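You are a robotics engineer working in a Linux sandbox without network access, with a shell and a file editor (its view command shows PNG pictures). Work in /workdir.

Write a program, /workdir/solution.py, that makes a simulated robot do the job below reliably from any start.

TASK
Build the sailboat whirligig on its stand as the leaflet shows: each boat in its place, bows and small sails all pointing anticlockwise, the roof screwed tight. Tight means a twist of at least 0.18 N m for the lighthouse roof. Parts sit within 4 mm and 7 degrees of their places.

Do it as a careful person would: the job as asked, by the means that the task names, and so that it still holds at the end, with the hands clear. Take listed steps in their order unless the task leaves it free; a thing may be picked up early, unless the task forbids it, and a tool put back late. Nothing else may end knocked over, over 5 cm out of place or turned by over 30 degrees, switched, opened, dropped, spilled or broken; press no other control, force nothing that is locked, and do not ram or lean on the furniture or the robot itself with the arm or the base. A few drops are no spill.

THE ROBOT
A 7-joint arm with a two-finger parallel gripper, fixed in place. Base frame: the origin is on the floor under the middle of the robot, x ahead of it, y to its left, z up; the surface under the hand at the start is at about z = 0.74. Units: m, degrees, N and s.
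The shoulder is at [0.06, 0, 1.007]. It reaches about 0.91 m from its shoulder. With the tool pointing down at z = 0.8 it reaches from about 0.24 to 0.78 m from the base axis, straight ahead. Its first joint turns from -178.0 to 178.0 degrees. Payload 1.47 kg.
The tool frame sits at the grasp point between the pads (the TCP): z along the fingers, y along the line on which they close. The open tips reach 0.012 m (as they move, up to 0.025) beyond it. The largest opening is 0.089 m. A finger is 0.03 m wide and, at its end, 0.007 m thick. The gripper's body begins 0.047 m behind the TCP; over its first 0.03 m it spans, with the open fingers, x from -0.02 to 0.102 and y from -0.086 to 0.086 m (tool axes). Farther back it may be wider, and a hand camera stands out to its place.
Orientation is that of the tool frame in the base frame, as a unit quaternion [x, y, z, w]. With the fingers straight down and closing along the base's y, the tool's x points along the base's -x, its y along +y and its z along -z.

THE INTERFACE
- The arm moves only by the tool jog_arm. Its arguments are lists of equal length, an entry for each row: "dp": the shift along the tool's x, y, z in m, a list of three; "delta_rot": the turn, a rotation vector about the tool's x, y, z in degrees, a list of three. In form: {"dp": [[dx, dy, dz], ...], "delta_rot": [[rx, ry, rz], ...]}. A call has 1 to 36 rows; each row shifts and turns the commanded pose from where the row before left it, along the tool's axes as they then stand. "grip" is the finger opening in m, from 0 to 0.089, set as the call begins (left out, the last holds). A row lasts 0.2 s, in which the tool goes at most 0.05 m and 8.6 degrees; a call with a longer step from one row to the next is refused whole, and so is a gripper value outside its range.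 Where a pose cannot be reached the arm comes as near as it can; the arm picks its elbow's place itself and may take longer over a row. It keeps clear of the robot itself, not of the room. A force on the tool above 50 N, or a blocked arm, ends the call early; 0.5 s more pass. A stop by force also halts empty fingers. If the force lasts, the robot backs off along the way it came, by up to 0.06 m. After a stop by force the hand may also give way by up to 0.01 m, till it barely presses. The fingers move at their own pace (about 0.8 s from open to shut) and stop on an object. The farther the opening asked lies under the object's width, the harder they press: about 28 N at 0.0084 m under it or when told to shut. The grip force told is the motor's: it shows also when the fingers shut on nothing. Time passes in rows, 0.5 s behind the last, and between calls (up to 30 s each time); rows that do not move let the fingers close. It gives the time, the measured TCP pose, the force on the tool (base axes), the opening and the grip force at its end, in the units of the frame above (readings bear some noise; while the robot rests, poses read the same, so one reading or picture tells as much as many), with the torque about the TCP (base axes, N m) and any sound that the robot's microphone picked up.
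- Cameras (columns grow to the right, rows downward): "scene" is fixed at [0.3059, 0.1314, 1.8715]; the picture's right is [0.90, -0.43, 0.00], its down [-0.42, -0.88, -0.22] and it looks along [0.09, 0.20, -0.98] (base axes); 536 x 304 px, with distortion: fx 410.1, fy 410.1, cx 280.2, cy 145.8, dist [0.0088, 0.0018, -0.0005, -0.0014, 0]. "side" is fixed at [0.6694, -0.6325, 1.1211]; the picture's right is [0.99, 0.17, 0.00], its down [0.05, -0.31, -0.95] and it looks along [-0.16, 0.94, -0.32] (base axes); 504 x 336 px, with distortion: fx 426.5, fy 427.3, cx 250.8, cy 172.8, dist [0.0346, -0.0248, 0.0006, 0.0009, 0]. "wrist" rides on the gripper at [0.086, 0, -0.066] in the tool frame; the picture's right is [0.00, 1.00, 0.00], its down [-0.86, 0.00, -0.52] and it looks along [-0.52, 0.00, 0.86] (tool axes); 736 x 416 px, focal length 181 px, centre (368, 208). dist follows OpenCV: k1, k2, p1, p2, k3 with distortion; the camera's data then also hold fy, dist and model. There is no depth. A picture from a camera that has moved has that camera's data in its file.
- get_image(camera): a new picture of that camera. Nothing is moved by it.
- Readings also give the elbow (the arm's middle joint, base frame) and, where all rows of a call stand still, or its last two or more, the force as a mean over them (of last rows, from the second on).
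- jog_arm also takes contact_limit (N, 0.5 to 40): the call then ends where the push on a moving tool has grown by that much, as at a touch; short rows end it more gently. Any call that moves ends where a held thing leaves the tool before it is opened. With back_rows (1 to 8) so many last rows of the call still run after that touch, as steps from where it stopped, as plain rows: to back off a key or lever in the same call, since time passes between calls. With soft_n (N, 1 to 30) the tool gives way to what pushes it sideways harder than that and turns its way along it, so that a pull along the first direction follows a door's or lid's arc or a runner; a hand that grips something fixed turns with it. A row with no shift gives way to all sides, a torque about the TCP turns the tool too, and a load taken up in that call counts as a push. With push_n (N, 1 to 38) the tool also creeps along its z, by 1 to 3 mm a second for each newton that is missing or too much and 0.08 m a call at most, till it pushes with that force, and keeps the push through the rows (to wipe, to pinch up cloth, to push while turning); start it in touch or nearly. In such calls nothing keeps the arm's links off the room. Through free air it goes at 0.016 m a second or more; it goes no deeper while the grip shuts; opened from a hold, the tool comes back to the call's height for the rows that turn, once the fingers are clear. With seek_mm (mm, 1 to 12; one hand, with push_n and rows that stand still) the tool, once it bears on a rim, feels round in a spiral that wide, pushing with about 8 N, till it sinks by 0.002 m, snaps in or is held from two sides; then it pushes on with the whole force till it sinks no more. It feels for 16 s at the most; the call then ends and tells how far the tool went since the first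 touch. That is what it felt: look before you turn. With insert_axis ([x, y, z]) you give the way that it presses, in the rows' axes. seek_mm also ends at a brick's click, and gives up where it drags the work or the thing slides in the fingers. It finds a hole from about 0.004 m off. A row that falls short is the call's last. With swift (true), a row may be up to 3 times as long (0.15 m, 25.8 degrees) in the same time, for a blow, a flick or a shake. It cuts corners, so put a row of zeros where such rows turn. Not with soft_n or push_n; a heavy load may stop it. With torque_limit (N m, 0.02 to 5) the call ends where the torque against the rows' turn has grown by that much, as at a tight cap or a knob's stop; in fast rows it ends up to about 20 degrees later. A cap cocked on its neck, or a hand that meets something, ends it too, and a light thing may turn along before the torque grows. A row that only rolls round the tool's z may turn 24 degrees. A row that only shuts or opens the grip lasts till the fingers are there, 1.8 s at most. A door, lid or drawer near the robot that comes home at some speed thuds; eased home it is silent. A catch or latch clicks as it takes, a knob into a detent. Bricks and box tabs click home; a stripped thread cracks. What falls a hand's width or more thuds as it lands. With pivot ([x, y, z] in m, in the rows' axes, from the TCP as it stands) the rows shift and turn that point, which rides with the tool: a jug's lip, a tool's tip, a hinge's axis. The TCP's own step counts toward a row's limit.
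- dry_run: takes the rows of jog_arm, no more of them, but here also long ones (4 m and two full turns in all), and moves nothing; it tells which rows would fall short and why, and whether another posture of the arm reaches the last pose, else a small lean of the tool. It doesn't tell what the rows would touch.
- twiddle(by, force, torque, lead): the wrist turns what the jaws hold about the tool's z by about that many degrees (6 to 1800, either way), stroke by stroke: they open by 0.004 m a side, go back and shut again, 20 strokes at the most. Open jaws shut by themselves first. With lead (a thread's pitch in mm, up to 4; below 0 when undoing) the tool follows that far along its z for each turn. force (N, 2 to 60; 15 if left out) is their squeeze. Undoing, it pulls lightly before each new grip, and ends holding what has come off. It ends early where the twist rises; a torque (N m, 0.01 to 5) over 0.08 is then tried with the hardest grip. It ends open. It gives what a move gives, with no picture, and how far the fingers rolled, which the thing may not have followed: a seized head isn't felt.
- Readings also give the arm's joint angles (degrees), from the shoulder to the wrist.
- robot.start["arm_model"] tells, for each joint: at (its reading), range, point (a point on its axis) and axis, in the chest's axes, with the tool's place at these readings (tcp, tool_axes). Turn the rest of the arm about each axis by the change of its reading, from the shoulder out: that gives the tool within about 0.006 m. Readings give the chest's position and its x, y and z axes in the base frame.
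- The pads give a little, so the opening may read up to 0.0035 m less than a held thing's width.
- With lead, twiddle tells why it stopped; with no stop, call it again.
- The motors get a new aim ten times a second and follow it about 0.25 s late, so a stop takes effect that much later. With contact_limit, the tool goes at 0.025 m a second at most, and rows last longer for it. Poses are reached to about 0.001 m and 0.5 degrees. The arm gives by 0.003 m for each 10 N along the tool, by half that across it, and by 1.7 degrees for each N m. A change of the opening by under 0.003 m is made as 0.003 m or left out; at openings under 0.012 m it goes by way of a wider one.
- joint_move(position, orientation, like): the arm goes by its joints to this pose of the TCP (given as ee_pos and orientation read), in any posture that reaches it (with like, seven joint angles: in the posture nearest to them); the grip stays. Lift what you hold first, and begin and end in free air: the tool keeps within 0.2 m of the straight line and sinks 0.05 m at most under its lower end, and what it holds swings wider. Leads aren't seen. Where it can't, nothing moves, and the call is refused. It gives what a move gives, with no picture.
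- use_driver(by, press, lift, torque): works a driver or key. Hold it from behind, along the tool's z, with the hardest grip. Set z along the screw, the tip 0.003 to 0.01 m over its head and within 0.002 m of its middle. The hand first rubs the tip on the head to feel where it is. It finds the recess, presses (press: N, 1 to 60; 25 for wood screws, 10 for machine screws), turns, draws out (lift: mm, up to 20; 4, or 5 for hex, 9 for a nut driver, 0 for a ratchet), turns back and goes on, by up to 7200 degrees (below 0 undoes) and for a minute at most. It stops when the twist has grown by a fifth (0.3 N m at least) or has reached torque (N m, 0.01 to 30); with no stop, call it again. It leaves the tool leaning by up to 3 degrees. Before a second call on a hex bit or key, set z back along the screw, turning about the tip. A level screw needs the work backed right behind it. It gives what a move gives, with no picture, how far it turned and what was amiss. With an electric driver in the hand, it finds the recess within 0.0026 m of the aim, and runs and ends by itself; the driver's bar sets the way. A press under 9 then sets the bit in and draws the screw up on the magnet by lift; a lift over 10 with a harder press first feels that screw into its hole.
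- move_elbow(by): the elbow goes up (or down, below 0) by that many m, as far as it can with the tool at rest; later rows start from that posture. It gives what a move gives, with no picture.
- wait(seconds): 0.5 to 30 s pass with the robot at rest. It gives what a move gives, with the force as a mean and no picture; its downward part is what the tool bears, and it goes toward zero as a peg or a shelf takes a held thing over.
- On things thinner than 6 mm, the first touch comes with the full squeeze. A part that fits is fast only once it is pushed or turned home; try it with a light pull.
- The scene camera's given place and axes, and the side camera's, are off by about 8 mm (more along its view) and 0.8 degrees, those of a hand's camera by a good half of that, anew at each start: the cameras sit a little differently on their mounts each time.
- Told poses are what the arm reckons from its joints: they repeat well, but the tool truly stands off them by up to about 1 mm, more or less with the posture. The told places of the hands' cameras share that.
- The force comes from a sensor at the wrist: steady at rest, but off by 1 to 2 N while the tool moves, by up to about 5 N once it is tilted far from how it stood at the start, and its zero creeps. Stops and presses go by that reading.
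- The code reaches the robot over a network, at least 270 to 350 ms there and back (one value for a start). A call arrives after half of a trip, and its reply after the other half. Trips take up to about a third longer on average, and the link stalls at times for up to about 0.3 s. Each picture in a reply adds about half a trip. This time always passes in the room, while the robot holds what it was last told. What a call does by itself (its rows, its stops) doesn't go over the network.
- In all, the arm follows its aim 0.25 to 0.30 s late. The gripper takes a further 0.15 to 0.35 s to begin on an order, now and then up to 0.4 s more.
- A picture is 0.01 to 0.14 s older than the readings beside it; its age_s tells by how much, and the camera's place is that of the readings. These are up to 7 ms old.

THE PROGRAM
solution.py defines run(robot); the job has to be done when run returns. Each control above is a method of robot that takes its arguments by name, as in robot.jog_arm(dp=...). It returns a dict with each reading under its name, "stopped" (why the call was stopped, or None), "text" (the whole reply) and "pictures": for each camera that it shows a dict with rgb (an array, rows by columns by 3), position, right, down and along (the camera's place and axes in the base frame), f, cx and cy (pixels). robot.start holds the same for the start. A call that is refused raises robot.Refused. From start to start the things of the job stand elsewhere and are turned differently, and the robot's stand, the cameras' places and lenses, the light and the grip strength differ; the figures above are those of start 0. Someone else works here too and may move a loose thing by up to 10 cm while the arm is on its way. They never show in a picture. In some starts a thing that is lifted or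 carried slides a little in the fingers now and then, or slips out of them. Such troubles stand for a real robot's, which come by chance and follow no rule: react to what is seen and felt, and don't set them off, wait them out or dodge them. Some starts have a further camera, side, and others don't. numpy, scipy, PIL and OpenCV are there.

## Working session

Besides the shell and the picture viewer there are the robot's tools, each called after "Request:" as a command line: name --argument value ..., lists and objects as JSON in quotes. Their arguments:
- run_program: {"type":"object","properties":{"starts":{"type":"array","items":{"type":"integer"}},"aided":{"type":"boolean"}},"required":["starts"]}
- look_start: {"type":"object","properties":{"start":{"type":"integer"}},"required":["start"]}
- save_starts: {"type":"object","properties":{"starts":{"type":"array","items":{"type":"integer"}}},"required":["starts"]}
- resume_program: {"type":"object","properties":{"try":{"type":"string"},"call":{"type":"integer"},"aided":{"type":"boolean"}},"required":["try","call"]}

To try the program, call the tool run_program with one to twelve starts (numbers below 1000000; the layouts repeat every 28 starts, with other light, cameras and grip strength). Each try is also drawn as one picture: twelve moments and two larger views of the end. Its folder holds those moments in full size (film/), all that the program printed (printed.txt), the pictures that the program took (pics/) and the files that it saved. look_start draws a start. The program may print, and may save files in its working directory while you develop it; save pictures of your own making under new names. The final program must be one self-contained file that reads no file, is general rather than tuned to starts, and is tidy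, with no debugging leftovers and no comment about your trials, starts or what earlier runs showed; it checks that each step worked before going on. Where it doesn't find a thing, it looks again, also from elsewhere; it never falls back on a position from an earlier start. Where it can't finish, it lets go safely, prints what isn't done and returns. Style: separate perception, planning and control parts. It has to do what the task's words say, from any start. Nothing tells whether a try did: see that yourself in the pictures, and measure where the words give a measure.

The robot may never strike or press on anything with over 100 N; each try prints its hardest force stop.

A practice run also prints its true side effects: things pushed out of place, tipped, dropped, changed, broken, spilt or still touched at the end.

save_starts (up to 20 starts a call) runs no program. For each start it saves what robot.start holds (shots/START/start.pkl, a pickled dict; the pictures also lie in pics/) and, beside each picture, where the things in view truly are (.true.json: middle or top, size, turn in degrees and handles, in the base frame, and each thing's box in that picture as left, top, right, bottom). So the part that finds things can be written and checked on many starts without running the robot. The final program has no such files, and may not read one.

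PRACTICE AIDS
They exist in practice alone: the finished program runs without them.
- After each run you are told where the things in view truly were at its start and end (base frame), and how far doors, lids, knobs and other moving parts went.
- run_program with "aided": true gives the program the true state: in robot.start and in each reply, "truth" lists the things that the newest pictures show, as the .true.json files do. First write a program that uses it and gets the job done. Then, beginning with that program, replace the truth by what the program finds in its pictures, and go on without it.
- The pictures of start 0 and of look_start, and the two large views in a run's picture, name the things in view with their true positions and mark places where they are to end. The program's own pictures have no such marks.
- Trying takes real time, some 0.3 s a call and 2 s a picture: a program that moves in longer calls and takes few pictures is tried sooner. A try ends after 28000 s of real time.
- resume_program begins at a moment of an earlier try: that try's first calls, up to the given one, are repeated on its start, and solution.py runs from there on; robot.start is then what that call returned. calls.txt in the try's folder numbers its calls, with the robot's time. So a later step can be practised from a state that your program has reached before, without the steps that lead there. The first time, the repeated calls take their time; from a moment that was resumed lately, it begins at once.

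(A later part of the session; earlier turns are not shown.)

```bash
cd /workdir && cat src/40_kin.py src/45_plan.py
```

```text
# ======================================================================================
# Planning
# ======================================================================================

class Kinematics:
    """The arm's joints, from the model that the robot gives at the start."""

    LOW = np.array([-170, -40, -60, 40, -110, -90, -162])
    HIGH = np.array([170, 110, 60, 172, 110, 170, 162])
    EASE = np.array([1, 1, 0.15, 1, 1, 1, 1])

    def __init__(self, start):
        model = start["arm_model"]
        chest = make_pose(np.array(start["chest axes"]).T, start["chest position"])
        self.zero = np.array(model["at"])
        self.points = apply(chest, model["point"])
        self.axes = unit(np.array(model["axis"]) @ chest[:3, :3].T)
        tool_axes = Rotation.from_matrix(np.array(model["tool_axes"]).T).as_matrix()
        self.tool = chest @ make_pose(tool_axes, model["tcp"])

    def forward(self, angles):
        """The tool's pose, and a point and the direction of each joint's axis."""
        turns = Rotation.from_rotvec(self.axes * np.radians(angles - self.zero)[:, None]).as_matrix()
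        moved, points, axes = np.eye(4), [], []
        for point, axis, rotation in zip(self.points, self.axes, turns):
            points.append(apply(moved, point))
            axes.append(moved[:3, :3] @ axis)
            moved = moved @ make_pose(rotation, point - rotation @ point)
        return moved @ self.tool, np.array(points), np.array(axes)

    def solve(self, pose):
        """Joint angles with the elbow up that reach the pose well within the limits, or None."""
        direction = bearing(pose[:3, 3])
        angles = np.array([direction, 20, 0, 100, 0, 50, wrap(direction - untilted_heading(pose))])
        last = np.inf
        for count in range(40):
            tool, points, axes = self.forward(angles)
            miss = np.r_[pose[:3, 3] - tool[:3, 3],
                         0.25 * Rotation.from_matrix(pose[:3, :3] @ tool[:3, :3].T).as_rotvec()]
            size = np.linalg.norm(miss)
            if size < 0.5 * MM:
                return angles
            if count > 6 and size > 0.93 * last:
                break
            last = size
            rates = np.vstack([np.cross(axes, tool[:3, 3] - points).T, 0.25 * axes.T]) * self.EASE
            step = self.EASE * np.degrees(rates.T @ np.linalg.solve(rates @ rates.T + 1e-4 * np.eye(6), miss))
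            angles = np.clip(angles + step * min(1, 25 / np.abs(step).max()), self.LOW, self.HIGH)
        return None


def lean_of(tool):
    """The rotation vector (radians, base axes) that takes a plumb tool to this one's slant."""
    axis = np.cross(-UP, tool[:3, 2])
    return unit(axis) * np.arctan2(np.linalg.norm(axis), -tool[2, 2])


def untilted_heading(tool):
    return heading(twist(np.r_[-lean_of(tool), 0, 0, 0]) @ tool)


def wrist_turn(tool):
    return wrap(untilted_heading(tool) - bearing(tool[:3, 3]))


def arc(start, end):
    """Poses from start to end that swing round the shoulder and never wind the wrist up."""
    def numbers(tool):
        direction = bearing(tool[:3, 3])
        return np.r_[direction, radius(tool[:3, 3]), tool[2, 3], wrist_turn(tool), lean_of(turn("z", -direction) @ tool)]

    first, change = numbers(start), numbers(end) - numbers(start)
    length = np.linalg.norm([np.radians(change[0]) * 0.6, change[1], change[2]])
    count = int(max(length / 0.04, (abs(change[3]) + np.degrees(np.linalg.norm(change[4:]))) / 12)) + 1
    return [polar(*row[:3]) @ twist(np.r_[row[4:], 0, 0, 0]) @ turn("z", row[3]) @ FINGERS_DOWN
            for row in first + np.linspace(0, 1, count + 1)[1:, None] * change]


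def box_distance(boxes, pose, points, far=0.04):
    """The distance from boxes (given in the frame pose) to the nearest of the points, far at most."""
    local = apply(inverse(pose), points)
    local = local[((local > boxes[:, 0].min(0) - far) & (local < boxes[:, 1].max(0) + far)).all(1)]
    outside = np.maximum(np.maximum(boxes[:, None, 0] - local, local - boxes[:, None, 1]), 0)
    return np.sqrt(np.einsum("ijk,ijk->ij", outside, outside).min(initial=far ** 2))


def lowest_point(boxes, pose):
    return pose[2, 3] + (boxes * pose[2, :3]).min(1).sum(1).min()


def hand_on(frame, width, tilt):
    """The tool's pose for a grip, leaning by tilt; the tips' low corner then takes the grip's place."""
    half_finger, angle = 15 * MM, np.radians(tilt)
    ahead = 0.85 * half_finger * np.cos(angle) * np.clip(tilt / 30, -1, 1)
    return (frame @ shift(ahead, 0, half_finger * abs(np.sin(angle))) @ turn("y", -tilt)
            @ FINGERS_DOWN @ shift(z=-fingertip(width)))


def grip_frame(grip, pose):
    """For a part at a pose: a frame in it with y along the grip, z upward and its origin where the tips go."""
    up = pose[2, :3]
    ahead = unit(np.cross(grip.axis, up))
    room = apply(pose, grip.point)[2] - TABLE_Z - 0.7 * MM - (grip.width / 2 + 14 * MM) * abs(up @ grip.axis)
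    axes = np.column_stack([ahead, grip.axis, np.cross(ahead, grip.axis)])
    return make_pose(axes, grip.point) @ shift(z=-min(grip.depth, room))


def lean_cost(degrees):
    return abs(degrees) / 30 + (degrees / 35) ** 2


def release_pose(shape, hold, width):
    """A held part's pose on the table at the origin, as near to upright as the hand lets it be."""
    axis = unit(np.cross(UP, hold[:3, 2]) + 1e-6 * hold[:3, 1])
    for lean in np.radians(range(0, 180, 5)):
        pose = twist(np.r_[lean * axis, 0, 0, 0])
        pose = shift(*-apply(pose, shape.middle)[:2], -shape.bottom(pose)) @ pose
        if tilt_of(pose @ hold) > 124 and lowest_point(hand_boxes(width + 10 * MM), pose @ hold) > 0.6 * MM:
            break
    return pose


@dataclass
class Grasp:
    """How a part is taken up: by which grip, the tool's pose, and the opening on the way in."""
    cost: float = np.inf
    grip: Grip = None
    tool: np.ndarray = None
    opening: float = 0.0


def cheaper(first, second):
    return second if second.cost < first.cost else first


class Planner:
    """Chooses grasps, places and routes that the arm can reach and that touch nothing."""

    HOVER = 0.06
    WIDEST = 0.088
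    TILTS = (0, 10, -10, 20, -20, 28, -28, 35, -35, 42, 48, 55)

    def __init__(self, kinematics, scene):
        self.kinematics, self.scene = kinematics, scene

    def obstacles(self, *ignored):
        standing = [body for body in self.scene.without(*ignored) if not body.held]
        return np.vstack([self.scene.clutter] + [apply(body.pose, body.shape.skin) for body in standing])

    def clearance(self, tool, opening, points, held=None):
        """The room round the hand, the forearm and what is held; -1 if the pose can't be had."""
        boxes = hand_boxes(opening)
        room = box_distance(boxes, tool, points)
        if held:
            room = min(room, held.shape.distance(tool @ held.pose, points))
        if room < MM or lowest_point(boxes, tool) < TABLE_Z + 0.5 * MM:
            return -1.0
        angles = self.kinematics.solve(tool)
        if angles is None:
            return -1.0
        joints = self.kinematics.forward(angles)[1]
        links = np.vstack([np.linspace(joints[3], joints[4], 12), np.linspace(joints[4], joints[6], 4)])
        high = points[points[:, 2] > links[:, 2].min() - 0.1]
        return min(room, np.linalg.norm(high[:, None] - links, axis=2).min(initial=1.0) - 0.055)

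    def access(self, tool, opening, points, rises):
        """What it costs to bring the hand straight down to a pose; infinite if it can't be done."""
        room = np.inf
        for rise in rises:
            room = min(room, self.clearance(shift(z=rise) @ tool, opening, points))
            if room < 1.5 * MM:
                return np.inf
        return max(0.0, 8 - room / MM) / 2 + abs(wrist_turn(tool)) / 150

    def cheapest(self, tools, cost_of):
        """The tool pose of least cost, trying those first that turn the wrist least."""
        best = np.inf, None
        for tool in sorted(tools, key=lambda tool: abs(wrist_turn(tool))):
            if abs(wrist_turn(tool)) / 150 >= best[0]:
                break
            best = min(best, (cost_of(tool), tool), key=lambda item: item[0])
        return best

    def holds(self, body, grips):
        """The ways to hold a part as it lies, cheapest first: cost, grip and the tool in the part's frame."""
        found = []
        for grip, tilt in product(grips, self.TILTS):
            if abs(body.pose[2, :3] @ grip.axis) < 0.4:
                for yaw in (0, 180) if len(lookalikes(body)) < 3 else (0,):
                    hold = hand_on(grip_frame(grip, body.pose) @ turn("z", yaw), grip.width, tilt)
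                    if box_distance(hand_boxes(grip.width + 10 * MM), hold, body.shape.skin) > 1.5 * MM:
                        cost = grip.cost + lean_cost(tilt) + lean_cost(180 - tilt_of(hold)) + 0.3 * (tilt < 0)
                        found.append((cost, grip, hold))
        return sorted(found, key=lambda item: item[0])

    def grasp(self, body, grip, hold):
        """The best way in to a part with a given hold, with the jaws as wide as there is room for."""
        best, points = Grasp(), self.obstacles()
        for spare, least_cost in ((18 * MM, 0), (10 * MM, 1.5), (5 * MM, 2.7)):
            opening = min(grip.width + spare, self.WIDEST)
            if least_cost < best.cost:
                cost, tool = self.cheapest([pose @ hold for pose in lookalikes(body)],
                                           lambda tool: self.access(tool, opening, points, (0, self.HOVER, 0.03)))
                best = cheaper(best, Grasp(cost, grip, tool, opening))
        return best

    def best_grasp(self, body, grips, further_cost):
        """The best grasp of a part, counting what its hold costs afterwards; or None."""
        best = Grasp()
        for cost, grip, hold in self.holds(body, grips):
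            if cost < best.cost:
                cost += further_cost(grip, hold)
            if cost < best.cost:
                grasp = self.grasp(body, grip, hold)
                grasp.cost += cost
                best = cheaper(best, grasp)
        return best if best.grip else None

    def placing(self, poses, depth, hold, width, points):
        """The best of the tool poses that bring a held part down to one of the poses."""
        rises = max(depth - 0.04, 0), max(depth + 0.025, self.HOVER)
        return self.cheapest([pose @ hold for pose in poses],
                             lambda tool: self.access(tool, width + 10 * MM, points, rises))

    def covered(self, body):
        """Whether something is in the way of lifting a part straight up."""
        points = self.obstacles(body)
        return any(body.shape.distance(shift(z=rise) @ body.pose, points) < MM for rise in (0.025, 0.045, self.HOVER))

    def fitting(self, body, joint):
        """The best grasp for fitting a part at a joint, or None."""
        points = self.obstacles(body)

        def further_cost(grip, hold):
            if 180 - tilt_of(hold) > body.kind.slant + 1:
                return np.inf
            return self.placing(self.scene.seats(joint), joint.depth, hold, grip.width, points)[0]

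        grips = [grip for grip in body.kind.grips if not grip.makeshift]
        return None if self.covered(body) else self.best_grasp(body, grips, further_cost)

    def parking(self, body):
        """The best grasp for bringing a part to where it is easy to take up, and nearer to upright; or None."""
        if body.kind is SAIL:
            return next(filter(None, (self.fitting(body, joint) for joint in self.free_slots())), None)

        def further_cost(grip, hold):
            tilt = tilt_of(release_pose(body.shape, hold, grip.width))
            return tilt / 5 if tilt < max(tilt_of(body.pose) - 50, 30) else np.inf

        return None if self.covered(body) else self.best_grasp(body, body.kind.grips, further_cost)

    def squaring(self, body):
        """The best grasp for squaring a part on its seat, or None."""
        grips = [grip for grip in body.kind.grips if grip.axis[2] == 0]
        return self.best_grasp(body, grips, lambda grip, hold: 0.0)

    def free_spot(self, width, near):
        """The tool's pose for putting the held part on bare table, in easy reach and clear of the whirligig."""
        body, points, stand = self.scene.held, self.obstacles(), self.scene.the(STAND)
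        hold = inverse(body.pose)
        rest = release_pose(body.shape, hold, width)
        spots = [polar(direction, distance, TABLE_Z)
                 for direction, distance in product(range(-70, 110, 5), np.arange(0.36, 0.65, 0.04))]
        for spot in sorted(spots, key=lambda spot: gap(spot, near)):
            poses = [pose for pose in (spot @ turn("z", yaw) @ rest for yaw in range(0, 360, 15))
                     if gap(spot, stand.pose) > 0.21 + body.shape.extent / 2
                     and min(map(self.scene.inland, apply(pose, body.shape.boxes.reshape(-1, 3)))) > 0.04
                     and body.shape.distance(pose, points) > 0.03]
            cost, tool = self.placing(poses, 0.035, hold, width, points)
            if len(poses) >= 4 and cost < np.inf:
                return tool
        return None

    def free_slots(self):
        """The joints of the rack that hold no sail, the nearest to the robot first."""
        free = [joint for joint in RACK_JOINTS if not self.scene.at(joint)]
        return sorted(free, key=lambda joint: radius(self.scene.seat(joint)[:3, 3]))

    def free_slot(self, width):
        """A joint of the rack to which the held sail can be brought, or None."""
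        hold, points = inverse(self.scene.held.pose), self.obstacles()
        return next((joint for joint in self.free_slots()
                     if self.placing(self.scene.seats(joint), joint.depth, hold, width, points)[0] < np.inf), None)

    def cross_heading(self):
        """The heading for the teal arm that keeps the pegs in reach and the boats clear of other things."""
        stand = self.scene.the(STAND)
        others = [body for body in self.scene.without(stand) if body.kind not in (BRASS_DISC, TEAL_ARM)]
        skins = [apply(body.pose, body.shape.skin) for body in others]
        boat = np.vstack([np.linspace((0, 0, 0), (140, 0, 0), 15), np.linspace((122, -45, 0), (122, 67, 0), 12)]) * MM

        def cost(yaw):
            boats = [apply(upright(*stand.pose[:3, 3], yaw + quarter), boat) for quarter in range(0, 360, 90)]
            reach = np.array([radius(points[-5]) for points in boats])
            total = (np.maximum(np.maximum(reach - 0.67, 0.31 - reach), 0) ** 2).sum() / 0.03 ** 2
            for skin in skins:
                away = cdist(np.vstack(boats)[:, :2], skin[:, :2]).min()
                total += max(0, 1 - away / 0.06) * (10 if skin[:, 2].max() > TABLE_Z + 0.06 else 1)
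            return total

        return min(bearing(stand.pose[:3, 3]) + np.arange(-45, 45, 5), key=cost)

    def in_the_way(self):
        """The parts that lie where they couldn't be taken up once the cross is on."""
        stand, blocked = self.scene.the(STAND), []
        poses = {body: body.pose for body in self.scene.bodies}
        for yaw in (-4, 4):
            stand.pose = poses[stand] @ turn("z", yaw)
            for joint in ROD_JOINTS + HULL_JOINTS:
                if body := self.scene.the(joint.kind):
                    near = gap(body.pose, stand.pose) < 0.2 + body.shape.extent
                    if near and joint not in ROD_JOINTS[:2] and body not in blocked and not self.fitting(body, joint):
                        blocked.append(body)
                    body.pose = self.scene.seat(joint)
            for body, pose in poses.items():
                body.pose = pose
        return blocked

    def next_sail(self, joints):
        """The joint and the sail to bring together next: the hardest pair of the easiest pairing."""
        sails, no_way = self.scene.spare_sails(), 100
        grasps = [[self.fitting(sail, joint) for joint in joints] for sail in sails]
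        costs = np.array([[grasp.cost if grasp else no_way for grasp in row] for row in grasps])
        row, column = max(zip(*linear_sum_assignment(costs)), key=lambda pair: costs[pair] % no_way)
        return joints[column], sails[row]

    def viewpoint(self, tool, opening, aside, back=0.03):
        """A free pose near the given one, set aside and back so that the camera sees past the fingers."""
        points = self.obstacles()
        for rise, share in product((0.025, 0.055, 0.09, 0.13), (1, 0)):
            poses = [self.within_reach(shift(z=rise) @ tool @ shift(-share * back, side)) for side in (aside, -aside)]
            rooms = [self.clearance(pose, opening, points, self.scene.held) for pose in poses]
            if max(rooms) > 8 * MM:
                break
        return poses[np.argmax(rooms)]

    def clear_height(self, tool, opening, room):
        """How far above a pose the hand first has so much room round it."""
        boxes, points = hand_boxes(opening), self.obstacles()
        return next((rise for rise in np.arange(0, 0.2, MM)
                     if box_distance(boxes, shift(z=rise) @ tool, points) > room), 0.2)

    def within_reach(self, tool):
        """The pose itself, or the nearest one at that height and bearing that the arm reaches."""
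        inward = unit(np.r_[SHOULDER[:2] - tool[:2, 3], 0]) * np.sign(radius(tool[:3, 3]) - 0.45)
        for step in np.arange(0, 0.3, 0.01):
            if self.kinematics.solve(shift(*step * inward) @ tool) is not None:
                return shift(*step * inward) @ tool
        return tool

    def climb(self, tool, height):
        """Poses that lead up to a height, as straight as the arm's reach allows."""
        count = int(np.ceil(max(height - tool[2, 3], 0) / 0.03))
        return [self.within_reach(shift(z=rise) @ tool) for rise in np.linspace(0, height - tool[2, 3], count + 1)[1:]]

    def route(self, start, end, opening):
        """Poses that lead from start to end: up, round and down, no higher than is needed; or None."""
        points, held = self.obstacles(), self.scene.held

        def room(poses):
            return min((self.clearance(tool, opening, points, held) for tool in poses), default=1.0)

        best, wanted = (-np.inf, None), min(0.025, abs(room([start])) - MM, room([end]) - MM)
        for height in np.arange(max(start[2, 3], end[2, 3]), 1.2, 0.025):
            up, down = [start] + self.climb(start, height), self.climb(end, height)[::-1] + [end]
            over = [self.within_reach(tool) for tool in arc(up[-1], down[0])[:-1]]
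            spare = min(room(over[1:-1]) - 0.025, room(up[1:] + over[:1] + over[-1:] + down) - wanted)
            best = max(best, (spare, up[1:] + up[-1:] + over + down[:1] + down), key=lambda item: item[0])
            if spare >= 0:
                break
        return best[1] if best[0] > -0.5 and wanted > 0 else None
```

```bash
cd /workdir && cat src/50_arm.py src/60_job.py
```

```text
# ======================================================================================
# Control
# ======================================================================================

def spiral(spacing, rings):
    """Steps (x, y) that lead from the middle outward over the points of a hexagonal grid."""
    corners = [spacing * turn("z", angle)[:2, 0] for angle in range(0, 420, 60)]
    places = [np.zeros(2)] + [(ring - along) * corners[side] + along * corners[side + 1]
                              for ring in range(1, rings + 1) for side in range(6) for along in range(ring)]
    return np.diff(places, axis=0)


class Arm:
    """Moves the hand and reads its senses. Each move starts from the pose last read."""

    MAX_ROWS = 36

    def __init__(self, robot):
        self.robot, self.camera = robot, HandCamera()
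        self._read(robot.start)

    def _read(self, reply):
        self.tool = make_pose(Rotation.from_quat(reply["orientation"]).as_matrix(), reply["ee_pos"])
        self.opening, self.angles = reply["gripper_width"], np.array(reply["joint angles"])

    def _order(self, control, **arguments):
        """Calls one of the robot's controls; gives the reason if it is stopped."""
        try:
            reply = control(**arguments)
        except self.robot.Refused as refusal:
            raise Trouble(f"the robot refused a move ({refusal})") from refusal
        self._read(reply)
        return reply.get("stopped")

    def look(self):
        view = View(self.robot.get_image(camera="wrist")["pictures"]["wrist"], self.camera, self.opening)
        self.tool = view.tool
        return view

    def _jog(self, poses, step=0.04, pause=1, **options):
        """Goes through the poses in straight lines; gives the reason if it is stopped on the way."""
        rows = []
        for start, end in zip([self.tool] + poses, poses):
            offset, rotation = end[:3, 3] - start[:3, 3], rotation_between(start, end)
            count = int(max(np.linalg.norm(offset) / step, np.linalg.norm(rotation) / 8)) + 1
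            for done in np.arange(count) / count:
                axes = start[:3, :3] @ Rotation.from_rotvec(done * rotation, degrees=True).as_matrix()
                rows.append(np.r_[offset @ axes, rotation] / count)
        rows = np.array(rows + [np.zeros(6)] * pause)
        for chunk in np.array_split(rows, -(-len(rows) // self.MAX_ROWS)):
            stopped = self._order(self.robot.jog_arm, dp=chunk[:, :3].tolist(), delta_rot=chunk[:, 3:].tolist(),
                                  **options)
            if stopped:
                return stopped
        return None

    def move(self, poses, step=0.04):
        """Goes through the poses in free air."""
        stopped = self._jog(poses, step)
        if stopped or (poses and has_moved(self.tool, poses[-1], 0.012, 4)):
            raise Trouble(stopped or "the hand didn't get to where it was sent")

    def rise(self, height):
        self.move([shift(z=height) @ self.tool], step=0.02)

    def feel(self, pose, force=4, step=0.01):
        """Goes to a pose slowly; tells whether it touched something first."""
        stopped = self._jog([pose], step, contact_limit=force)
        if "as was asked" in (stopped or ""):
            return True
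        if stopped or has_moved(self.tool, pose):
            raise Trouble(stopped or "the hand didn't get to where it was sent")
        return False

    def rest(self):
        self._order(self.robot.wait, seconds=1)

    def set_jaws(self, opening):
        self._jog([], pause=2, grip=opening)

    def set_posture(self, tool, angles):
        """Goes to a pose by the joints; tells whether it got there."""
        try:
            return not self._order(self.robot.joint_move, position=tool[:3, 3].tolist(), like=angles.tolist(),
                                   orientation=Rotation.from_matrix(tool[:3, :3]).as_quat().tolist())
        except Trouble:
            return False

    def raise_elbow(self):
        """Brings the elbow back up if it has wandered to the side."""
        if abs(self.angles[2]) > 30 and self.angles[1] > 12:
            self._order(self.robot.move_elbow, by=0.2)

    def work_down(self, height):
        """Lowers a held part to a height; where it catches, taps round until it goes on."""
        ledge, steps = np.inf, None
        while self.feel(shift(z=height - 1.5 * MM - self.tool[2, 3]) @ self.tool, 3, 2 * MM):
            if self.tool[2, 3] < height + 2 * MM:
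                break
            if self.tool[2, 3] < ledge - 2.5 * MM:
                ledge, steps = self.tool[2, 3], iter(spiral(0.8 * MM, 2))
            step = next(steps, None)
            if step is None:
                break
            self.move([shift(z=2 * MM) @ self.tool, shift(*step, 2 * MM) @ self.tool])

    def screw(self, torque):
        """Turns what is between the jaws by one turn at most; tells whether it got tight."""
        stopped = self._order(self.robot.twiddle, by=360, force=25, torque=torque, lead=1.25)
        return "torque asked" in (stopped or "")


# ======================================================================================
# The job
# ======================================================================================

def survey_pose(direction, distance, height=1.08, tilt=25):
    return polar(direction, distance, height) @ turn("y", -tilt) @ FINGERS_DOWN


SURVEY_ROUNDS = [
    [survey_pose(direction, 0.42) for direction in (-50, -15, 20, 55, 90)]
    + [survey_pose(direction, 0.68) for direction in (85, 59, 33, 7, -19, -45)],
    [survey_pose(direction, 0.55, 1.06, 10) for direction in range(-60, 110, 20)]
    + [survey_pose(direction, 0.74, 1.06, 35) for direction in range(98, -70, -26)],
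]


class Builder:
    """Carries out the leaflet's steps, and checks each by eye or by feel."""

    TRIES = 4
    TIGHT = 0.3     # N m, with room to spare over what the task asks

    def __init__(self, robot):
        self.arm, self.scene = Arm(robot), Scene()
        self.kinematics = Kinematics(robot.start)
        self.planner = Planner(self.kinematics, self.scene)
        self.width = 0.0
        self.calibrated = self.roof_tight = False

    # ---- Getting about

    def travel(self, goal):
        route = self.planner.route(self.arm.tool, goal, self.arm.opening)
        if not route:
            raise Trouble("there is no clear way for the hand")
        self.arm.move(route)
        self.arm.raise_elbow()

    def back_off(self, height):
        self.arm.move(self.planner.climb(self.arm.tool, self.arm.tool[2, 3] + height), step=0.02)

    def take_up_posture(self):
        """Brings the arm from whatever posture it has to one with the elbow up."""
        self.arm.rise(1.12 - self.arm.tool[2, 3])
        for pose in SURVEY_ROUNDS[0]:
            pose = shift(z=0.04) @ pose
            if self.arm.set_posture(pose, self.kinematics.solve(pose)):
                return

    # ---- Looking

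    def look_from(self, pose):
        self.travel(self.planner.within_reach(pose))
        return self.arm.look()

    def look_round(self, point, height, yaws=(-135, -45, 45, 135)):
        """Views of a point from all sides."""
        above = upright(*point[:2], height, bearing(point))
        poses = [above @ turn("z", yaw) @ FINGERS_DOWN for yaw in yaws]
        return [self.look_from(self.planner.viewpoint(pose, self.arm.opening, 0.0, -0.03)) for pose in poses]

    def survey(self, find_parts):
        """Looks the table over until find_parts has found all that was missing; gives the views."""
        self.take_up_posture()
        self.arm.set_jaws(Planner.WIDEST)
        views = []
        for poses in SURVEY_ROUNDS:
            views += [self.look_from(pose) for pose in poses]
            self.arm.camera.grey = table_grey(views)
            find_parts(views)
            if not self.scene.missing():
                break
        return views

    def get_bearings(self):
        """Finds the parts and the table, and how the camera sits from close looks at the stand."""
        self.scene.bodies.clear()
        views = self.survey(self.scene.take_stock)
        stand = self.part(STAND)
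        for yaws in ((-135, -45, 45, 135), (150, 60, -30, -120)):
            if self.scene.calibrate(self.look_round(stand.middle, 0.945, yaws), views):
                break
        self.scene.map_table(views)
        self.calibrated = True

    def study(self, body):
        """Looks at a part from all sides to see how it lies; forgets it if it isn't there."""
        found = self.scene.settle(body, self.look_round(body.middle, body.middle[2] + 0.1))
        if not found:
            self.scene.bodies.remove(body)
        return found

    def track_down(self, views):
        """Checks on all that was known, and follows up where missing parts may have got to."""
        self.scene.review(views)
        for kind in self.scene.missing():
            for body in self.scene.leads(kind, views):
                self.scene.bodies.append(body)
                if body.joint or not kind.grips or self.study(body):
                    break

    def part(self, kind):
        if not self.scene.the(kind):
            raise Trouble(f"the {kind.name} is nowhere to be seen")
        return self.scene.the(kind)

    # ---- Handling a part

    def reach_for(self, body, grasp):
        """Brings the open jaws round a part; tells False, with the hand above, if it has been moved."""
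        before, hold = body.pose, inverse(body.pose) @ grasp.tool
        self.arm.set_jaws(grasp.opening)
        if not self.scene.sight(body, [self.look_from(shift(z=Planner.HOVER) @ grasp.tool)]):
            self.scene.forget(body)
            raise Trouble(f"the {body.kind.name} isn't where it was")
        if has_moved(before, body.pose):
            return False
        before = body.pose
        self.arm.move([shift(z=Planner.HOVER) @ before @ hold])
        if self.arm.feel(before @ hold):
            self.scene.forget(body)
            raise Trouble(f"the hand touched something on its way to the {body.kind.name}")
        if self.scene.sight(body, [self.arm.look()]) and not has_moved(before, body.pose, 4 * MM):
            return True
        self.arm.rise(Planner.HOVER)
        return False

    def shut_on(self, grip):
        self.width = grip.width
        self.arm.set_jaws(max(grip.width - 12 * MM, 0.0))

    def holding(self):
        return abs(self.arm.opening - self.width) < min(4 * MM, 0.6 * self.width)

    def take(self, body, choose_grasp):
        """Picks a part up with the grasp that choose_grasp gives; tells False if it gives none."""
        for _ in range(self.TRIES):
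            grasp, before = choose_grasp(), body.pose
            if not grasp:
                return False
            if self.reach_for(body, grasp):
                break
        else:
            self.scene.forget(body)
            raise Trouble(f"the {body.kind.name} is seen at another place each time")
        self.shut_on(grasp.grip)
        seen = self.scene.seize(body, self.arm.look(), inverse(before) @ grasp.tool)
        if not (self.holding() and (seen or grasp.grip.makeshift)):
            self.arm.set_jaws(grasp.opening)
            self.scene.forget(body)
            raise Trouble(f"the jaws didn't shut well on the {body.kind.name}")
        self.arm.rise(Planner.HOVER)
        return True

    def open_jaws(self):
        """Opens the jaws a little and lifts the hand off the part."""
        self.arm.set_jaws(self.width + 10 * MM)
        self.back_off(self.planner.clear_height(self.arm.tool, self.arm.opening, 0.02))

    def let_go(self, pose, joint=None):
        """Lets the held part come to rest at a pose."""
        body = self.scene.held
        body.pose, body.held, body.joint = pose, False, joint
        self.open_jaws()

    def set_down(self):
        """Puts the held part on the nearest free spot of the table, or else right below the hand."""
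        body, spot = self.scene.held, self.planner.free_spot(self.width, self.arm.tool)
        if spot is not None:
            self.travel(shift(z=Planner.HOVER) @ spot)
        down = shift(z=TABLE_Z - body.shape.bottom(self.arm.tool @ body.pose)) @ self.arm.tool
        if not self.arm.feel(shift(z=8 * MM) @ down):
            self.arm.feel(shift(z=-5 * MM) @ down, 3, 2 * MM)
        pose = down @ body.pose
        self.let_go(upright(*pose[:2, 3], TABLE_Z, heading(pose)) if tilt_of(pose) < 5 else pose)

    def put_away(self):
        """Puts the held part where it is easy to take up again."""
        slot = self.planner.free_slot(self.width) if self.scene.held.kind is SAIL else None
        if slot:
            self.insert(slot)
        else:
            self.set_down()

    def relocate(self, body):
        if not self.take(body, lambda: self.planner.parking(body)):
            self.scene.forget(body)
            raise Trouble(f"the {body.kind.name} can't be taken up where it lies")
        self.put_away()
        if tilt_of(body.pose) > 5 and not self.study(body):
            raise Trouble(f"the {body.kind.name} didn't stay where it was put")

    def fetch(self, body, joint):
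        """Takes a part up so that it can be fitted, by way of a better place if need be."""
        for _ in range(self.TRIES):
            if self.take(body, lambda: self.planner.fitting(body, joint)):
                return
            self.relocate(body)
        raise Trouble(f"the {body.kind.name} can't be brought to its place")

    def line_up(self, joint):
        """Looks at the held part and its seat from close by; gives the pose that the part is to take."""
        body = self.scene.held
        for _ in range(self.TRIES):
            before, held = self.scene.seat(joint), body.pose
            tool = self.planner.placing(self.scene.seats(joint), joint.depth, inverse(held),
                                        self.width, self.planner.obstacles())[1]
            if tool is None:
                raise Trouble(f"the {body.kind.name} can't be fitted the way it is held")
            view = self.look_from(self.planner.viewpoint(shift(z=joint.depth) @ tool, self.arm.opening, 0.035))
            seat = self.scene.sight_seat(joint, [view])
            if seat is None:
                raise Trouble(f"the {joint.base.name} isn't where it was")
            if not self.scene.sight_held(view):
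                raise Trouble(f"the {body.kind.name} isn't seen between the fingers")
            if not has_moved(before, self.scene.seat(joint)) and not has_moved(held, body.pose):
                return seat @ inverse(before) @ tool @ held
        raise Trouble(f"the {joint.base.name} is seen at another place each time")

    def insert(self, joint):
        """Brings the held part down onto its seat, or as near as the hand can go, and lets go."""
        body, seat = self.scene.held, self.line_up(joint)
        seated = seat @ inverse(body.pose)
        mouth = shift(z=joint.depth) @ seated
        self.arm.move([shift(z=0.02) @ mouth, shift(z=0.02) @ mouth, shift(z=6 * MM) @ mouth], step=0.02)
        self.arm.work_down(seated[2, 3] + self.planner.clear_height(seated, self.width + 10 * MM, MM))
        if self.arm.tool[2, 3] > mouth[2, 3] - min(joint.depth / 2, 7 * MM):
            raise Trouble(f"the {body.kind.name} didn't go onto the {joint.base.name}")
        self.let_go(self.scene.seat(joint) if joint.base is STAND else seat, joint)

    def height_on_seat(self, body):
        """Looks at a part that has just been fitted; gives how far it stands above its seat."""
        for aside in (0.06, 0.03, 0.06):
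            view = self.look_from(self.planner.viewpoint(self.arm.tool, self.arm.opening, aside))
            self.scene.sight(self.scene.foundation(body), [view])
            height = self.scene.sight_mounted(body, [view])
            if height is not None:
                return height
        self.scene.forget(body)
        raise Trouble(f"the {body.kind.name} isn't seen on its seat")

    def square(self, body, height):
        """Shuts the jaws on a part that stands proud of its seat, which squares it, and works it down."""
        seat = body.pose
        body.pose = shift(z=height) @ seat
        grasp = self.planner.squaring(body)
        body.pose = seat
        if grasp:
            self.arm.set_jaws(grasp.opening)
            self.travel(shift(z=Planner.HOVER) @ grasp.tool)
            if not self.arm.feel(grasp.tool):
                self.shut_on(grasp.grip)
                self.arm.work_down(grasp.tool[2, 3] - min(height, 15 * MM))
            self.open_jaws()

    # ---- The steps

    def make_room(self):
        """Settles how the cross is to stand, and moves parts away that it would cover."""
        stand = self.part(STAND)
        stand.pose = upright(*stand.pose[:3, 3], self.planner.cross_heading())
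        for body in self.planner.in_the_way():
            self.relocate(body)

    def mount(self, joint, body=None):
        """Fits a part at a joint unless it is there already, and sees that it has gone home."""
        body = self.scene.at(joint) or body or self.part(joint.kind)
        if body.joint is not joint:
            self.fetch(body, joint)
            self.insert(joint)
        for _ in range(self.TRIES):
            height = 0.0 if body.checked else self.height_on_seat(body)
            if height < 3.5 * MM:
                body.checked = True
                return
            self.square(body, height)
        raise Trouble(f"the {body.kind.name} hasn't gone all the way down")

    def screw_roof(self):
        roof, grip = self.part(ROOF), ROOF.grips[0]
        above = upright(*roof.pose[:3, 3], bearing(roof.pose[:3, 3]))
        tool = above @ hand_on(grip_frame(grip, above), grip.width, 0)
        self.arm.set_jaws(grip.width + 12 * MM)
        self.travel(shift(z=0.04) @ tool)
        self.arm.feel(tool)
        for _ in range(8):
            tight = self.arm.screw(self.TIGHT)
            self.arm.move([shift(z=max(self.arm.tool[2, 3] - tool[2, 3], -4 * MM)) @ tool])
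            if tight:
                break
        self.arm.rise(0.05)
        if not tight or self.height_on_seat(roof) > -2.5 * MM:
            raise Trouble("the roof isn't screwed down")
        roof.pose, self.roof_tight = shift(z=-5 * MM) @ roof.pose, True

    def mount_sails(self):
        for joint in filter(self.scene.at, SAIL_JOINTS):
            self.mount(joint)
        while joints := [joint for joint in SAIL_JOINTS if not self.scene.at(joint)]:
            if not self.scene.spare_sails():
                raise Trouble("a sail is nowhere to be seen")
            self.mount(*self.planner.next_sail(joints))

    def assemble(self):
        """Carries out all steps that are still open, in the leaflet's order, and looks the result over."""
        for joint in ROD_JOINTS:
            if joint.kind is TEAL_ARM and not self.scene.at(joint):
                self.make_room()
            self.mount(joint)
        if not self.roof_tight:
            self.screw_roof()
        for joint in HULL_JOINTS:
            self.mount(joint)
        self.mount_sails()
        self.scene.review(self.look_round(self.part(STAND).middle, 1.0))
        if self.open_steps():
            raise Trouble("a part is no longer seen in its place")

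    def open_steps(self):
        steps = [f"{joint.kind.name} on the {joint.base.name}" for joint in LEAFLET_JOINTS
                 if not (self.scene.at(joint) and self.scene.at(joint).checked)]
        return steps + ["screwing the roof tight"] * (not self.roof_tight)

    def withdraw(self):
        """Puts down whatever the hand holds and takes it up and away from the work."""
        self.arm.rest()
        if self.scene.held and not self.holding():
            self.scene.forget(self.scene.held)
        self.back_off(Planner.HOVER)
        if self.scene.held:
            try:
                self.put_away()
            except Trouble:
                self.back_off(0.03)
                self.set_down()
        self.travel(survey_pose(bearing(self.arm.tool[:3, 3]), 0.42, 1.12))

    def build(self):
        """Builds the whirligig. After trouble it looks the table over anew and goes on from there."""
        failures = Counter()
        while max(failures.values(), default=0) <= self.TRIES:
            try:
                if failures:
                    self.withdraw()
                if self.calibrated:
                    self.survey(self.track_down)
                else:
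                    self.get_bearings()
                self.assemble()
                break
            except Trouble as trouble:
                print(f"Trouble: {trouble}.")
                failures[len(self.open_steps())] += 1
        with suppress(Trouble):
            self.withdraw()


def run(robot):
    builder = Builder(robot)
    builder.build()
    for step in builder.open_steps():
        print(f"Not done: {step}.")
```

```bash
cd /workdir && cat rec.py lg.py fk.py dv.py build.py sv.py top.py; ls; ls runs
```

```text
# ---- development recorder
import pickle as _pk, time as _time, traceback as _tb
np.set_printoptions(suppress=True, precision=3, linewidth=200)
_JOINTS = [None] + RACK_JOINTS + ROD_JOINTS + [ROOF_JOINT] + HULL_JOINTS + SAIL_JOINTS; _OUT = open('trace.txt', 'w'); _TRUE = {}
_LOG = []; _B = []; _N = [0, 0.0]; _LAST = {}
def _snap():
    s = _B[0].scene
    return dict(bodies=[(b.kind.name, b.pose.copy(), b.held, _JOINTS.index(b.joint)) for b in s.bodies], error=_B[0].arm.camera.error.copy(), grey=_B[0].arm.camera.grey.copy(), table=s.table, clutter=s.clutter, seen=s.held_as_seen)
def _say(*a): _print('%4d %6.1f' % tuple(_N), *a, file=_OUT, flush=True)
import builtins; _print = builtins.print
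def _tell(*a): _say(*a); _print('%4d' % _N[0], *a)
def _truth(T):
    for t in T or ():
        c = np.array(t['centre']); n = t['name']
        if 'sail' in n: continue
        if n in _TRUE and np.linalg.norm(c - _TRUE[n][0]) > 0.004 and not any(n.split()[0] == k.split()[0] and n.split()[-1] == k.split()[-1] for k in _TRUE[n][2] | _HANDLED): _tell('MOVED', n, _TRUE[n][0], c, _TRUE[n][1], t['yaw'], t['tilt'])
        _TRUE[n] = c, t['yaw'], set()
    h = _B[0].scene.held
    if h:
        p = apply(_B[0].arm.tool @ h.pose, h.shape.middle); near = min(T or [], key=lambda t: np.linalg.norm(t['centre'] - p), default=None)
        if near and np.linalg.norm(near['centre'] - p) < 0.05: _say('   true held', near['name'], ((near['centre'] - p) @ _B[0].arm.tool[:3, :3] / MM).round(1), near['tilt'])
_HANDLED = set()
class _Robot:
    def __init__(s, r): s._r = r; s.start = r.start; s.Refused = r.Refused
    def __getattr__(s, n):
        def call(**kw):
            if _B[0].scene.held: _HANDLED.add(_B[0].scene.held.kind.name)
            rep = getattr(s._r, n)(**kw); _N[0] += 1; _N[1] = rep.get('time_s', _N[1])
            if n == 'get_image':
                _truth(rep.get('truth'))
                _LOG.append(dict(call=_N[0], opening=_B[0].arm.opening, stack=[f.name for f in _tb.extract_stack() if f.name[0] != '_' and f.name not in ('call', 'look', 'wrapped', 'run', '<module>')][-4:], truth=rep.get('truth'), pic={k: v for k, v in rep['pictures'][kw['camera']].items() if k != 'rgb'}, **_snap()))
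            else:
                _LAST.update(rep)
                st = rep.get('stopped')
                if st and 'as much as was asked' not in st and n != 'twiddle': _tell('STOP', n, st)
                if n != 'jog_arm' or (st and 'as much as was asked' not in st): _say('  .', n, st, np.round(rep['joint angles']).astype(int), rep['gripper_width'], rep['ee_pos'])
                extra = [l for l in rep['text'].split('\n') if l.split(':')[0] not in ('time_s', 'ee_pos', 'orientation', 'force', 'ft_torque', 'gripper_width', 'grasp_force', 'joint angles', 'elbow', 'chest position', 'chest axes', 'fingers rolled', 'strokes') and not l.startswith(('stopped', 'mean force', 'joints allow'))]
                if extra and n != 'move_elbow': _say('  !', extra)
            return rep
        return call
def _trace(cls, name, after):
    f = getattr(cls, name)
    def wrapped(self, *a, **k):
        before = {b: b.pose for b in _B[0].scene.bodies}
        r = f(self, *a, **k); after(self, a, r, before); return r
    setattr(cls, name, wrapped)
def _d(p, q): return '%s %s' % (((q - p)[:3, 3] / MM).round(1), np.degrees(Rotation.from_matrix(q[:3, :3] @ p[:3, :3].T).as_rotvec()).round(1))
_trace(Scene, 'sight', lambda s, a, r, B: len(a[1]) == 1 and _say(' sight', a[0].kind.name, r, _d(B[a[0]], a[0].pose), '%.2f %.2f' % (support(a[0], a[1], s.bodies), colour_match(a[0], a[1], s.bodies))))
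def _close(s, a, r, B):
    _say(' closely', a[0].kind.name, None if r is None else _d(a[0].pose, r) + ' %.2f' % support(Body(a[0].kind, r), a[1], s.without(a[0])))
_trace(Scene, 'sight_closely', _close)
_trace(Scene, 'sight_mounted', lambda s, a, r, B: _say(' mounted', a[0].kind.name, r if r is None else round(r / MM, 1), 'yaw %.1f' % heading(s.the(STAND).pose)))
_trace(Scene, 'seize', lambda s, a, r, B: _say(' seize', a[0].kind.name, r, 'off', _d(inverse(a[2]), inverse(a[1].tool) @ B[a[0]]), 'bias', _d(a[0].pose, s.held_as_seen), 'w', _B[0].arm.opening, 'tilt %.0f' % (180 - tilt_of(a[1].tool)), np.round(_B[0].arm.angles).astype(int)))
def _held(s, a, r, B):
    m, p = s.pose_in_hand([s.held_as_seen], a[0]); (_tell if has_moved(B[s.held], s.held.pose, 1.5 * MM, 1.5) else _say)(' held', r, _d(B[s.held], s.held.pose), 'free', _d(s.held_as_seen, p), '%.2f' % m, np.round(_B[0].arm.angles).astype(int))
_trace(Scene, 'sight_held', _held)
_trace(Planner, 'in_the_way', lambda s, a, r, B: _say('in the way', [k.name for k in r], 'yaw', heading(s.scene.the(STAND).pose)))
_trace(Builder, 'calibrate', lambda s, a, r, B: _say('cal', np.degrees(s.arm.camera.error[:3]), s.arm.camera.error[3:] / MM, [k.name for k in s.scene.missing()]))
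_trace(Builder, 'set_down', lambda s, a, r, B: _say('set down'))
_fe = Arm.feel; _TAPS = []
def _feel(self, *a, **k):
    r = _fe(self, *a, **k); _TAPS.append(self.tool[2, 3]); return r
Arm.feel = _feel
_wd = Arm.work_down
def _work_down(self, height):
    _TAPS.clear(); _wd(self, height); _say(' down taps', len(_TAPS), ((np.array(_TAPS) - height) / MM).round(1), 'F', _LAST['force'])
Arm.work_down = _work_down
def print(*a, **k): _print(*a, **k) if k else _tell(*a)
_lg = Builder.let_go
def _let_go(self, pose, joint=None):
    _say(' let go', _d(pose, self.arm.tool @ self.scene.held.pose) if self.scene.held.kind.symmetry == 360 else (((self.arm.tool @ self.scene.held.pose) - pose)[:3, 3] / MM).round(1), 'F', _LAST['force']); _lg(self, pose, joint)
Builder.let_go = _let_go
_init = Builder.__init__
def _init2(self, robot): _B.append(self); _init(self, robot)
Builder.__init__ = _init2
_run = run
def run(robot):
    t0 = _time.time()
    try: _run(_Robot(robot))
    except Exception: _say(_tb.format_exc()); _print(_tb.format_exc()[-120:])
    _LOG.append(dict(call=_N[0], **_snap())); _pk.dump(_LOG, open('log.pkl', 'wb')); _say('END cpu %.0f real %.0f' % (_time.process_time(), _time.time() - t0))
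from dv import *
import json,sys,os
from PIL import Image
ALL={k.name:k for k in Scene.SEARCH_ORDER+[SAIL]}
LJ=[None]+RACK_JOINTS+ROD_JOINTS+[ROOF_JOINT]+HULL_JOINTS+SAIL_JOINTS
def rundir(r): return sorted(glob.glob('/workdir/runs/%s*'%r))[-1] if not os.path.isdir('/workdir/runs/'+r) else '/workdir/runs/'+r
class Run:
    def __init__(s,r):
        s.d=rundir(r);s.L=pickle.load(open(s.d+'/log.pkl','rb'));s.k=int(s.d.split('start')[1].split('_')[0]);s.E={e['call']:e for e in s.L if 'pic' in e}
    def scene(s,e):
        S=Scene();S.table=e['table'];S.clutter=e['clutter'];S.held_as_seen=e['seen']
        for n,p,h,m in e['bodies']:
            S.bodies.append(Body(ALL[n],p,h,LJ[m]))
        return S
    def after(s,c): return s.scene(next(e for e in s.L if e['call']>c or 'pic' not in e))
    def before(s,c): return s.scene(s.E[c])
    def cam(s,e=None):
        e=e or s.L[-1];c=HandCamera();c.error=e['error'].copy();c.correction=twist(c.error);c.grey=e['grey'];return c
    def view(s,c,cam=None):
        e=s.E[c];p=dict(e['pic']);p['rgb']=np.array(Image.open(sorted(glob.glob(s.d+'/pics/*_wrist.png'),key=lambda f:int(f.split('/')[-1].split('_')[0]))[1+list(s.E).index(c)]).convert('RGB'));v=View(p,cam or s.cam(),e['opening']);v.rgb=p['rgb'];return v
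    def ls(s):
        for c,e in s.E.items(): print(c,'/'.join(e['stack']),[n for n,p,h,m in e['bodies'] if h])
# planning-only rehearsal on true layouts
from sv import *
import tr
R0=Run('020_start4');TABLE=R0.L[-1]['table']
class FakeArm:
    def __init__(s,b): s.b=b;s.tool=survey_pose(0,0.42);s.opening=0.088;s.camera=HandCamera();s.angles=np.zeros(7)
    def move(s,poses,step=0):
        for p in poses:
            if s.b.kinematics.solve(p) is None: s.b.notes.append('unreach r%.2f z%.2f'%(radius(p[:3,3]),p[2,3]));break
        s.tool=poses[-1]
    def rise(s,h): s.move([shift(z=h)@s.tool])
    def feel(s,p,*a,**k): s.move([p]);return False
    def set_jaws(s,o): s.opening=o if o>s.b.width or not s.b.width else s.b.width
    def raise_elbow(s): pass
    def look(s):
        v=type('V',(),{})();v.tool=s.tool;return v
    def work_down(s,h): s.move([shift(z=h-s.tool[2,3])@s.tool])
    def screw(s,t): return True
class FakeScene(Scene):
    def sight(s,b,v): return True
    def sight_seat(s,j,v): return s.seat(j)
    def sight_held(s,v): return True
    def sight_mounted(s,b,v): return -0.005 if b.kind is ROOF else 0
    def pose_in_hand(s,st,v): return 1,st[0]
def scene_of(k):
    T=list(tr.truth(k).values());S=FakeScene();B=true_bodies(T);S.table=TABLE
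    sails=[b for b in B if b.kind is SAIL];S.bodies=[b for b in B if b.kind is not SAIL]
    c=np.mean([b.pose[:3,3] for b in sails],0);S.bodies.append(Body(RACK,upright(c[0],c[1],TABLE_Z,heading(sails[0].pose)-90)))
    S.bodies+=[Body(SAIL,S.seat(j),joint=j) for j in RACK_JOINTS]
    S.bodies.append(Body(LEAFLET,upright(1.5,0,TABLE_Z)))
    for b in S.bodies:
        if b.kind is not SAIL: b.pose[2,3]=TABLE_Z
    return S,len(sails)
def builder(k):
    b=Builder.__new__(Builder);b.notes=[];b.scene,n=scene_of(k);b.width=0
    b.kinematics=Kinematics(pickle.load(open('shots/%d/start.pkl'%k,'rb')));b.planner=Planner(b.kinematics,b.scene);b.arm=FakeArm(b)
    if n!=4: b.notes.append('sails %d'%n)
    if not b.scene.the(ROOF):
        r=Body(ROOF,upright(0,0,TABLE_Z));r.pose=next(b.planner.free_spots(r,np.array([.4,-.3])))[0];b.scene.bodies.append(r)
    b.take_up_posture=lambda:None;b.survey=lambda:None;b.calibrate=lambda v:None
    def attempt(step,*a):
        try: step(*a)
        except Trouble as t: b.notes.append(str(t))
    b.attempt=attempt
    rel=b.relocate
    def relocate(body): b.notes.append('reloc '+body.kind.name);rel(body)
    b.relocate=relocate
    sz=b.scene.seize
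    def seize(body,view,hold):
        t=180-tilt_of(view.tool)
        if t>25 or b.width==0.026: b.notes.append('%s t%.0f%s'%(body.kind.name[:7],t,'E'*(b.width==0.026)))
        return sz(body,view,hold)
    b.scene.seize=seize
    return b
def go(k):
    t0=time.time();b=builder(k)
    try: b.build()
    except Exception as e: b.notes.append('EXC '+repr(e))
    return '%d %s T%.0f'%(k,b.notes,time.time()-t0)
if __name__=='__main__':
    with Pool(2) as p:
        for o in p.imap(go,[int(a) for a in sys.argv[1:]] or range(28)): print(o,flush=True)
import glob,pickle,cv2,numpy as np
for f in sorted(glob.glob('/workdir/src/*.py')): exec(compile(open(f).read(),f,'exec'))
from mont import mont
def load(run): return pickle.load(open(glob.glob('/workdir/runs/%s*/log.pkl'%run)[0],'rb'))
def mkviews(L,cam): 
    V=[]
    for p in L:
        v=View(p,cam,p['reading']['gripper_width']);v.rgb=p['rgb'];v.tag=p['tag'];V.append(v)
    return V
def overlay(v,bodies,others=(),z=4,size=None,pad=12):
    E=[v.edges_of(b,list(bodies)+list(others)) for b in bodies];px=np.vstack([e[1] for e in E])
    if len(px)==0: return np.zeros((50,50,3),np.uint8)
    lo=np.maximum(px.min(0)-pad,0).astype(int);hi=np.minimum(px.max(0)+pad,v.size).astype(int)
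    if size: z=size/max(hi-lo)
    im=cv2.resize(np.ascontiguousarray(v.rgb[lo[1]:hi[1],lo[0]:hi[0],::-1]),None,fx=z,fy=z,interpolation=cv2.INTER_CUBIC)
    for p in px: cv2.circle(im,tuple(np.round(((p-lo+0.5)*z-0.5)*4).astype(int)),4,(255,0,255),-1,cv2.LINE_AA,2)
    return im
def label(im,t): 
    im=np.ascontiguousarray(im);cv2.putText(im,t,(3,14),0,0.5,(0,0,0),3);cv2.putText(im,t,(3,14),0,0.5,(0,255,255),1);return im
np.set_printoptions(suppress=True,precision=4,linewidth=200)
def rectify(v,T,x0,x1,y0,y1,res=0.15,grid=10):
    X,Y=np.meshgrid(np.arange(x0,x1,res),np.arange(y1,y0,-res));P=apply(T,np.stack([X,Y,0*X],-1)*MM)
    px=v.project(P).astype(np.float32);im=cv2.remap(np.ascontiguousarray(v.rgb[:,:,::-1]),px[...,0],px[...,1],cv2.INTER_CUBIC)
    for x in range(int(np.ceil(x0/grid))*grid,int(x1),grid):
        for y in range(int(np.ceil(y0/grid))*grid,int(y1),grid): cv2.drawMarker(im,(int(round((x-x0)/res)),int(round((y1-y)/res))),(0,0,255) if x and y else (255,0,0),0,7,1)
    return im
import sys,glob
parts=sorted(glob.glob('/workdir/src/*.py'))
extra=sys.argv[1:]
open('/workdir/solution.py','w').write(''.join(open(f).read() for f in parts+extra))
# replay survey + calibration of recorded runs and compare with the truth
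from lg import *
import time
from multiprocessing import Pool
def kind_of(name):
    for k in ALL.values():
        w=k.name.split()
        if all(x in name.split() for x in w): return k
def true_bodies(T):
    B=[]
    for t in T:
        k=kind_of(t['name'])
        if k is None: continue
        p=upright(*t['centre'],t['yaw'])@shift(*-k.shape.middle);B.append(Body(k,p))
    return B
def replay(r):
    R=Run(r);cam=HandCamera();S=Scene()
    cs=list(R.E);n=0
    wide=[];close=[]
    for c in cs:
        st=R.E[c]['stack']
        if 'calibrate' in st: close.append(R.view(c,cam))
        elif 'survey' in st and not close: wide.append(R.view(c,cam))
        else: break
    cam.grey=table_grey(wide);S.take_stock(wide)
    ok=S.calibrate(close[:4],wide);S.map_table(wide)
    T={}
    for c in cs[:len(wide)+4]:
        for t in R.E[c]['truth']: T[t['name'],tuple(t['centre'])]=t
    return R,S,wide,close,true_bodies(T.values()),ok
def one(r):
    t0=time.time();R,S,wide,close,B,ok=replay(r);out=[]
    for b in S.bodies:
        t=min([t for t in B if t.kind is b.kind],key=lambda t:gap(t.pose,b.pose),default=None)
        if t is None: continue
        d=gap(t.pose,b.pose)/MM;a=abs(wrap((heading(b.pose)-heading(t.pose))*360/(b.kind.symmetry or 1e9)))*(b.kind.symmetry/360)
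        if d>2.5 or a>1.5: out.append('%s %.1f %.1f'%(b.kind.name,d,a))
    return '%s %s %d miss %s %s T%.0f'%(r,ok,len(wide),[k.name for k in S.missing()],out,time.time()-t0)
if __name__=='__main__':
    rs=sys.argv[1:] or [os.path.basename(d) for d in sorted(glob.glob('runs/019*')+glob.glob('runs/02*'))]
    with Pool(2) as p:
        for o in p.imap(one,rs): print(o,flush=True)
from fk import *
def top(S,extra=()):
    im=np.full((700,560,3),255,np.uint8);f=lambda p:np.c_[280-p[:,1]*380,600-p[:,0]*560*380/560*1.0].astype(np.int32)
    f=lambda p:np.c_[400-p[:,1]*500,520-p[:,0]*500].astype(np.int32);im=np.full((600,800,3),255,np.uint8)
    cv2.polylines(im,[f(S.table)],True,(0,0,0))
    C=dict(red=(0,0,255),blue=(255,0,0),orange=(0,140,255),green=(0,180,0),teal=(160,160,0),white=(200,200,200),black=(0,0,0),wood=(120,180,220),canvas=(255,0,255),brass=(40,140,170),yellow=(0,220,220),print=(230,230,230))
    for b in sorted(S.bodies,key=lambda b:b.pose[2,3]):
        if b.held: continue
        for c in b.shape.corners: cv2.fillConvexPoly(im,cv2.convexHull(f(apply(b.pose,c))),C.get(b.kind.colour,(80,120,60)))
    for r in (0.3,0.5,0.7,0.8): cv2.circle(im,(400,490),int(r*500),(200,200,255))
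    for t in extra: cv2.drawMarker(im,tuple(f(t[None,:3,3])[0].tolist()),(0,0,255))
    return im
build.py
c9.npy
c9b.npy
cal0.py
cols.py
det.py
dv.py
exp
fk.py
fuse.py
lay.py
leaf.py
lf.py
lg.py
lib0.py
lib1.py
m1.py
m2.py
m3.py
mont.py
p.out
p1.py
p2.py
pics
pr.sh
q.py
q2.py
rec.py
roofs.py
runs
shots
show.py
solution.py
src
src_v1
start0
sv.py
t1.py
t2.py
t3.py
top.py
tr.py
v
003_start9
004_start0
005_start9
006_start15
007_start15
008_start15
009_start15
010_start15
011_start15
012_start15
014_start3
015_start22
016_start0
016_start11
016_start14
016_start2
016_start20
016_start9
017_start22
018_start22
019_start0
019_start11
019_start14
019_start9
020_start1
020_start2
020_start3
020_start4
020_start5
020_start6
```

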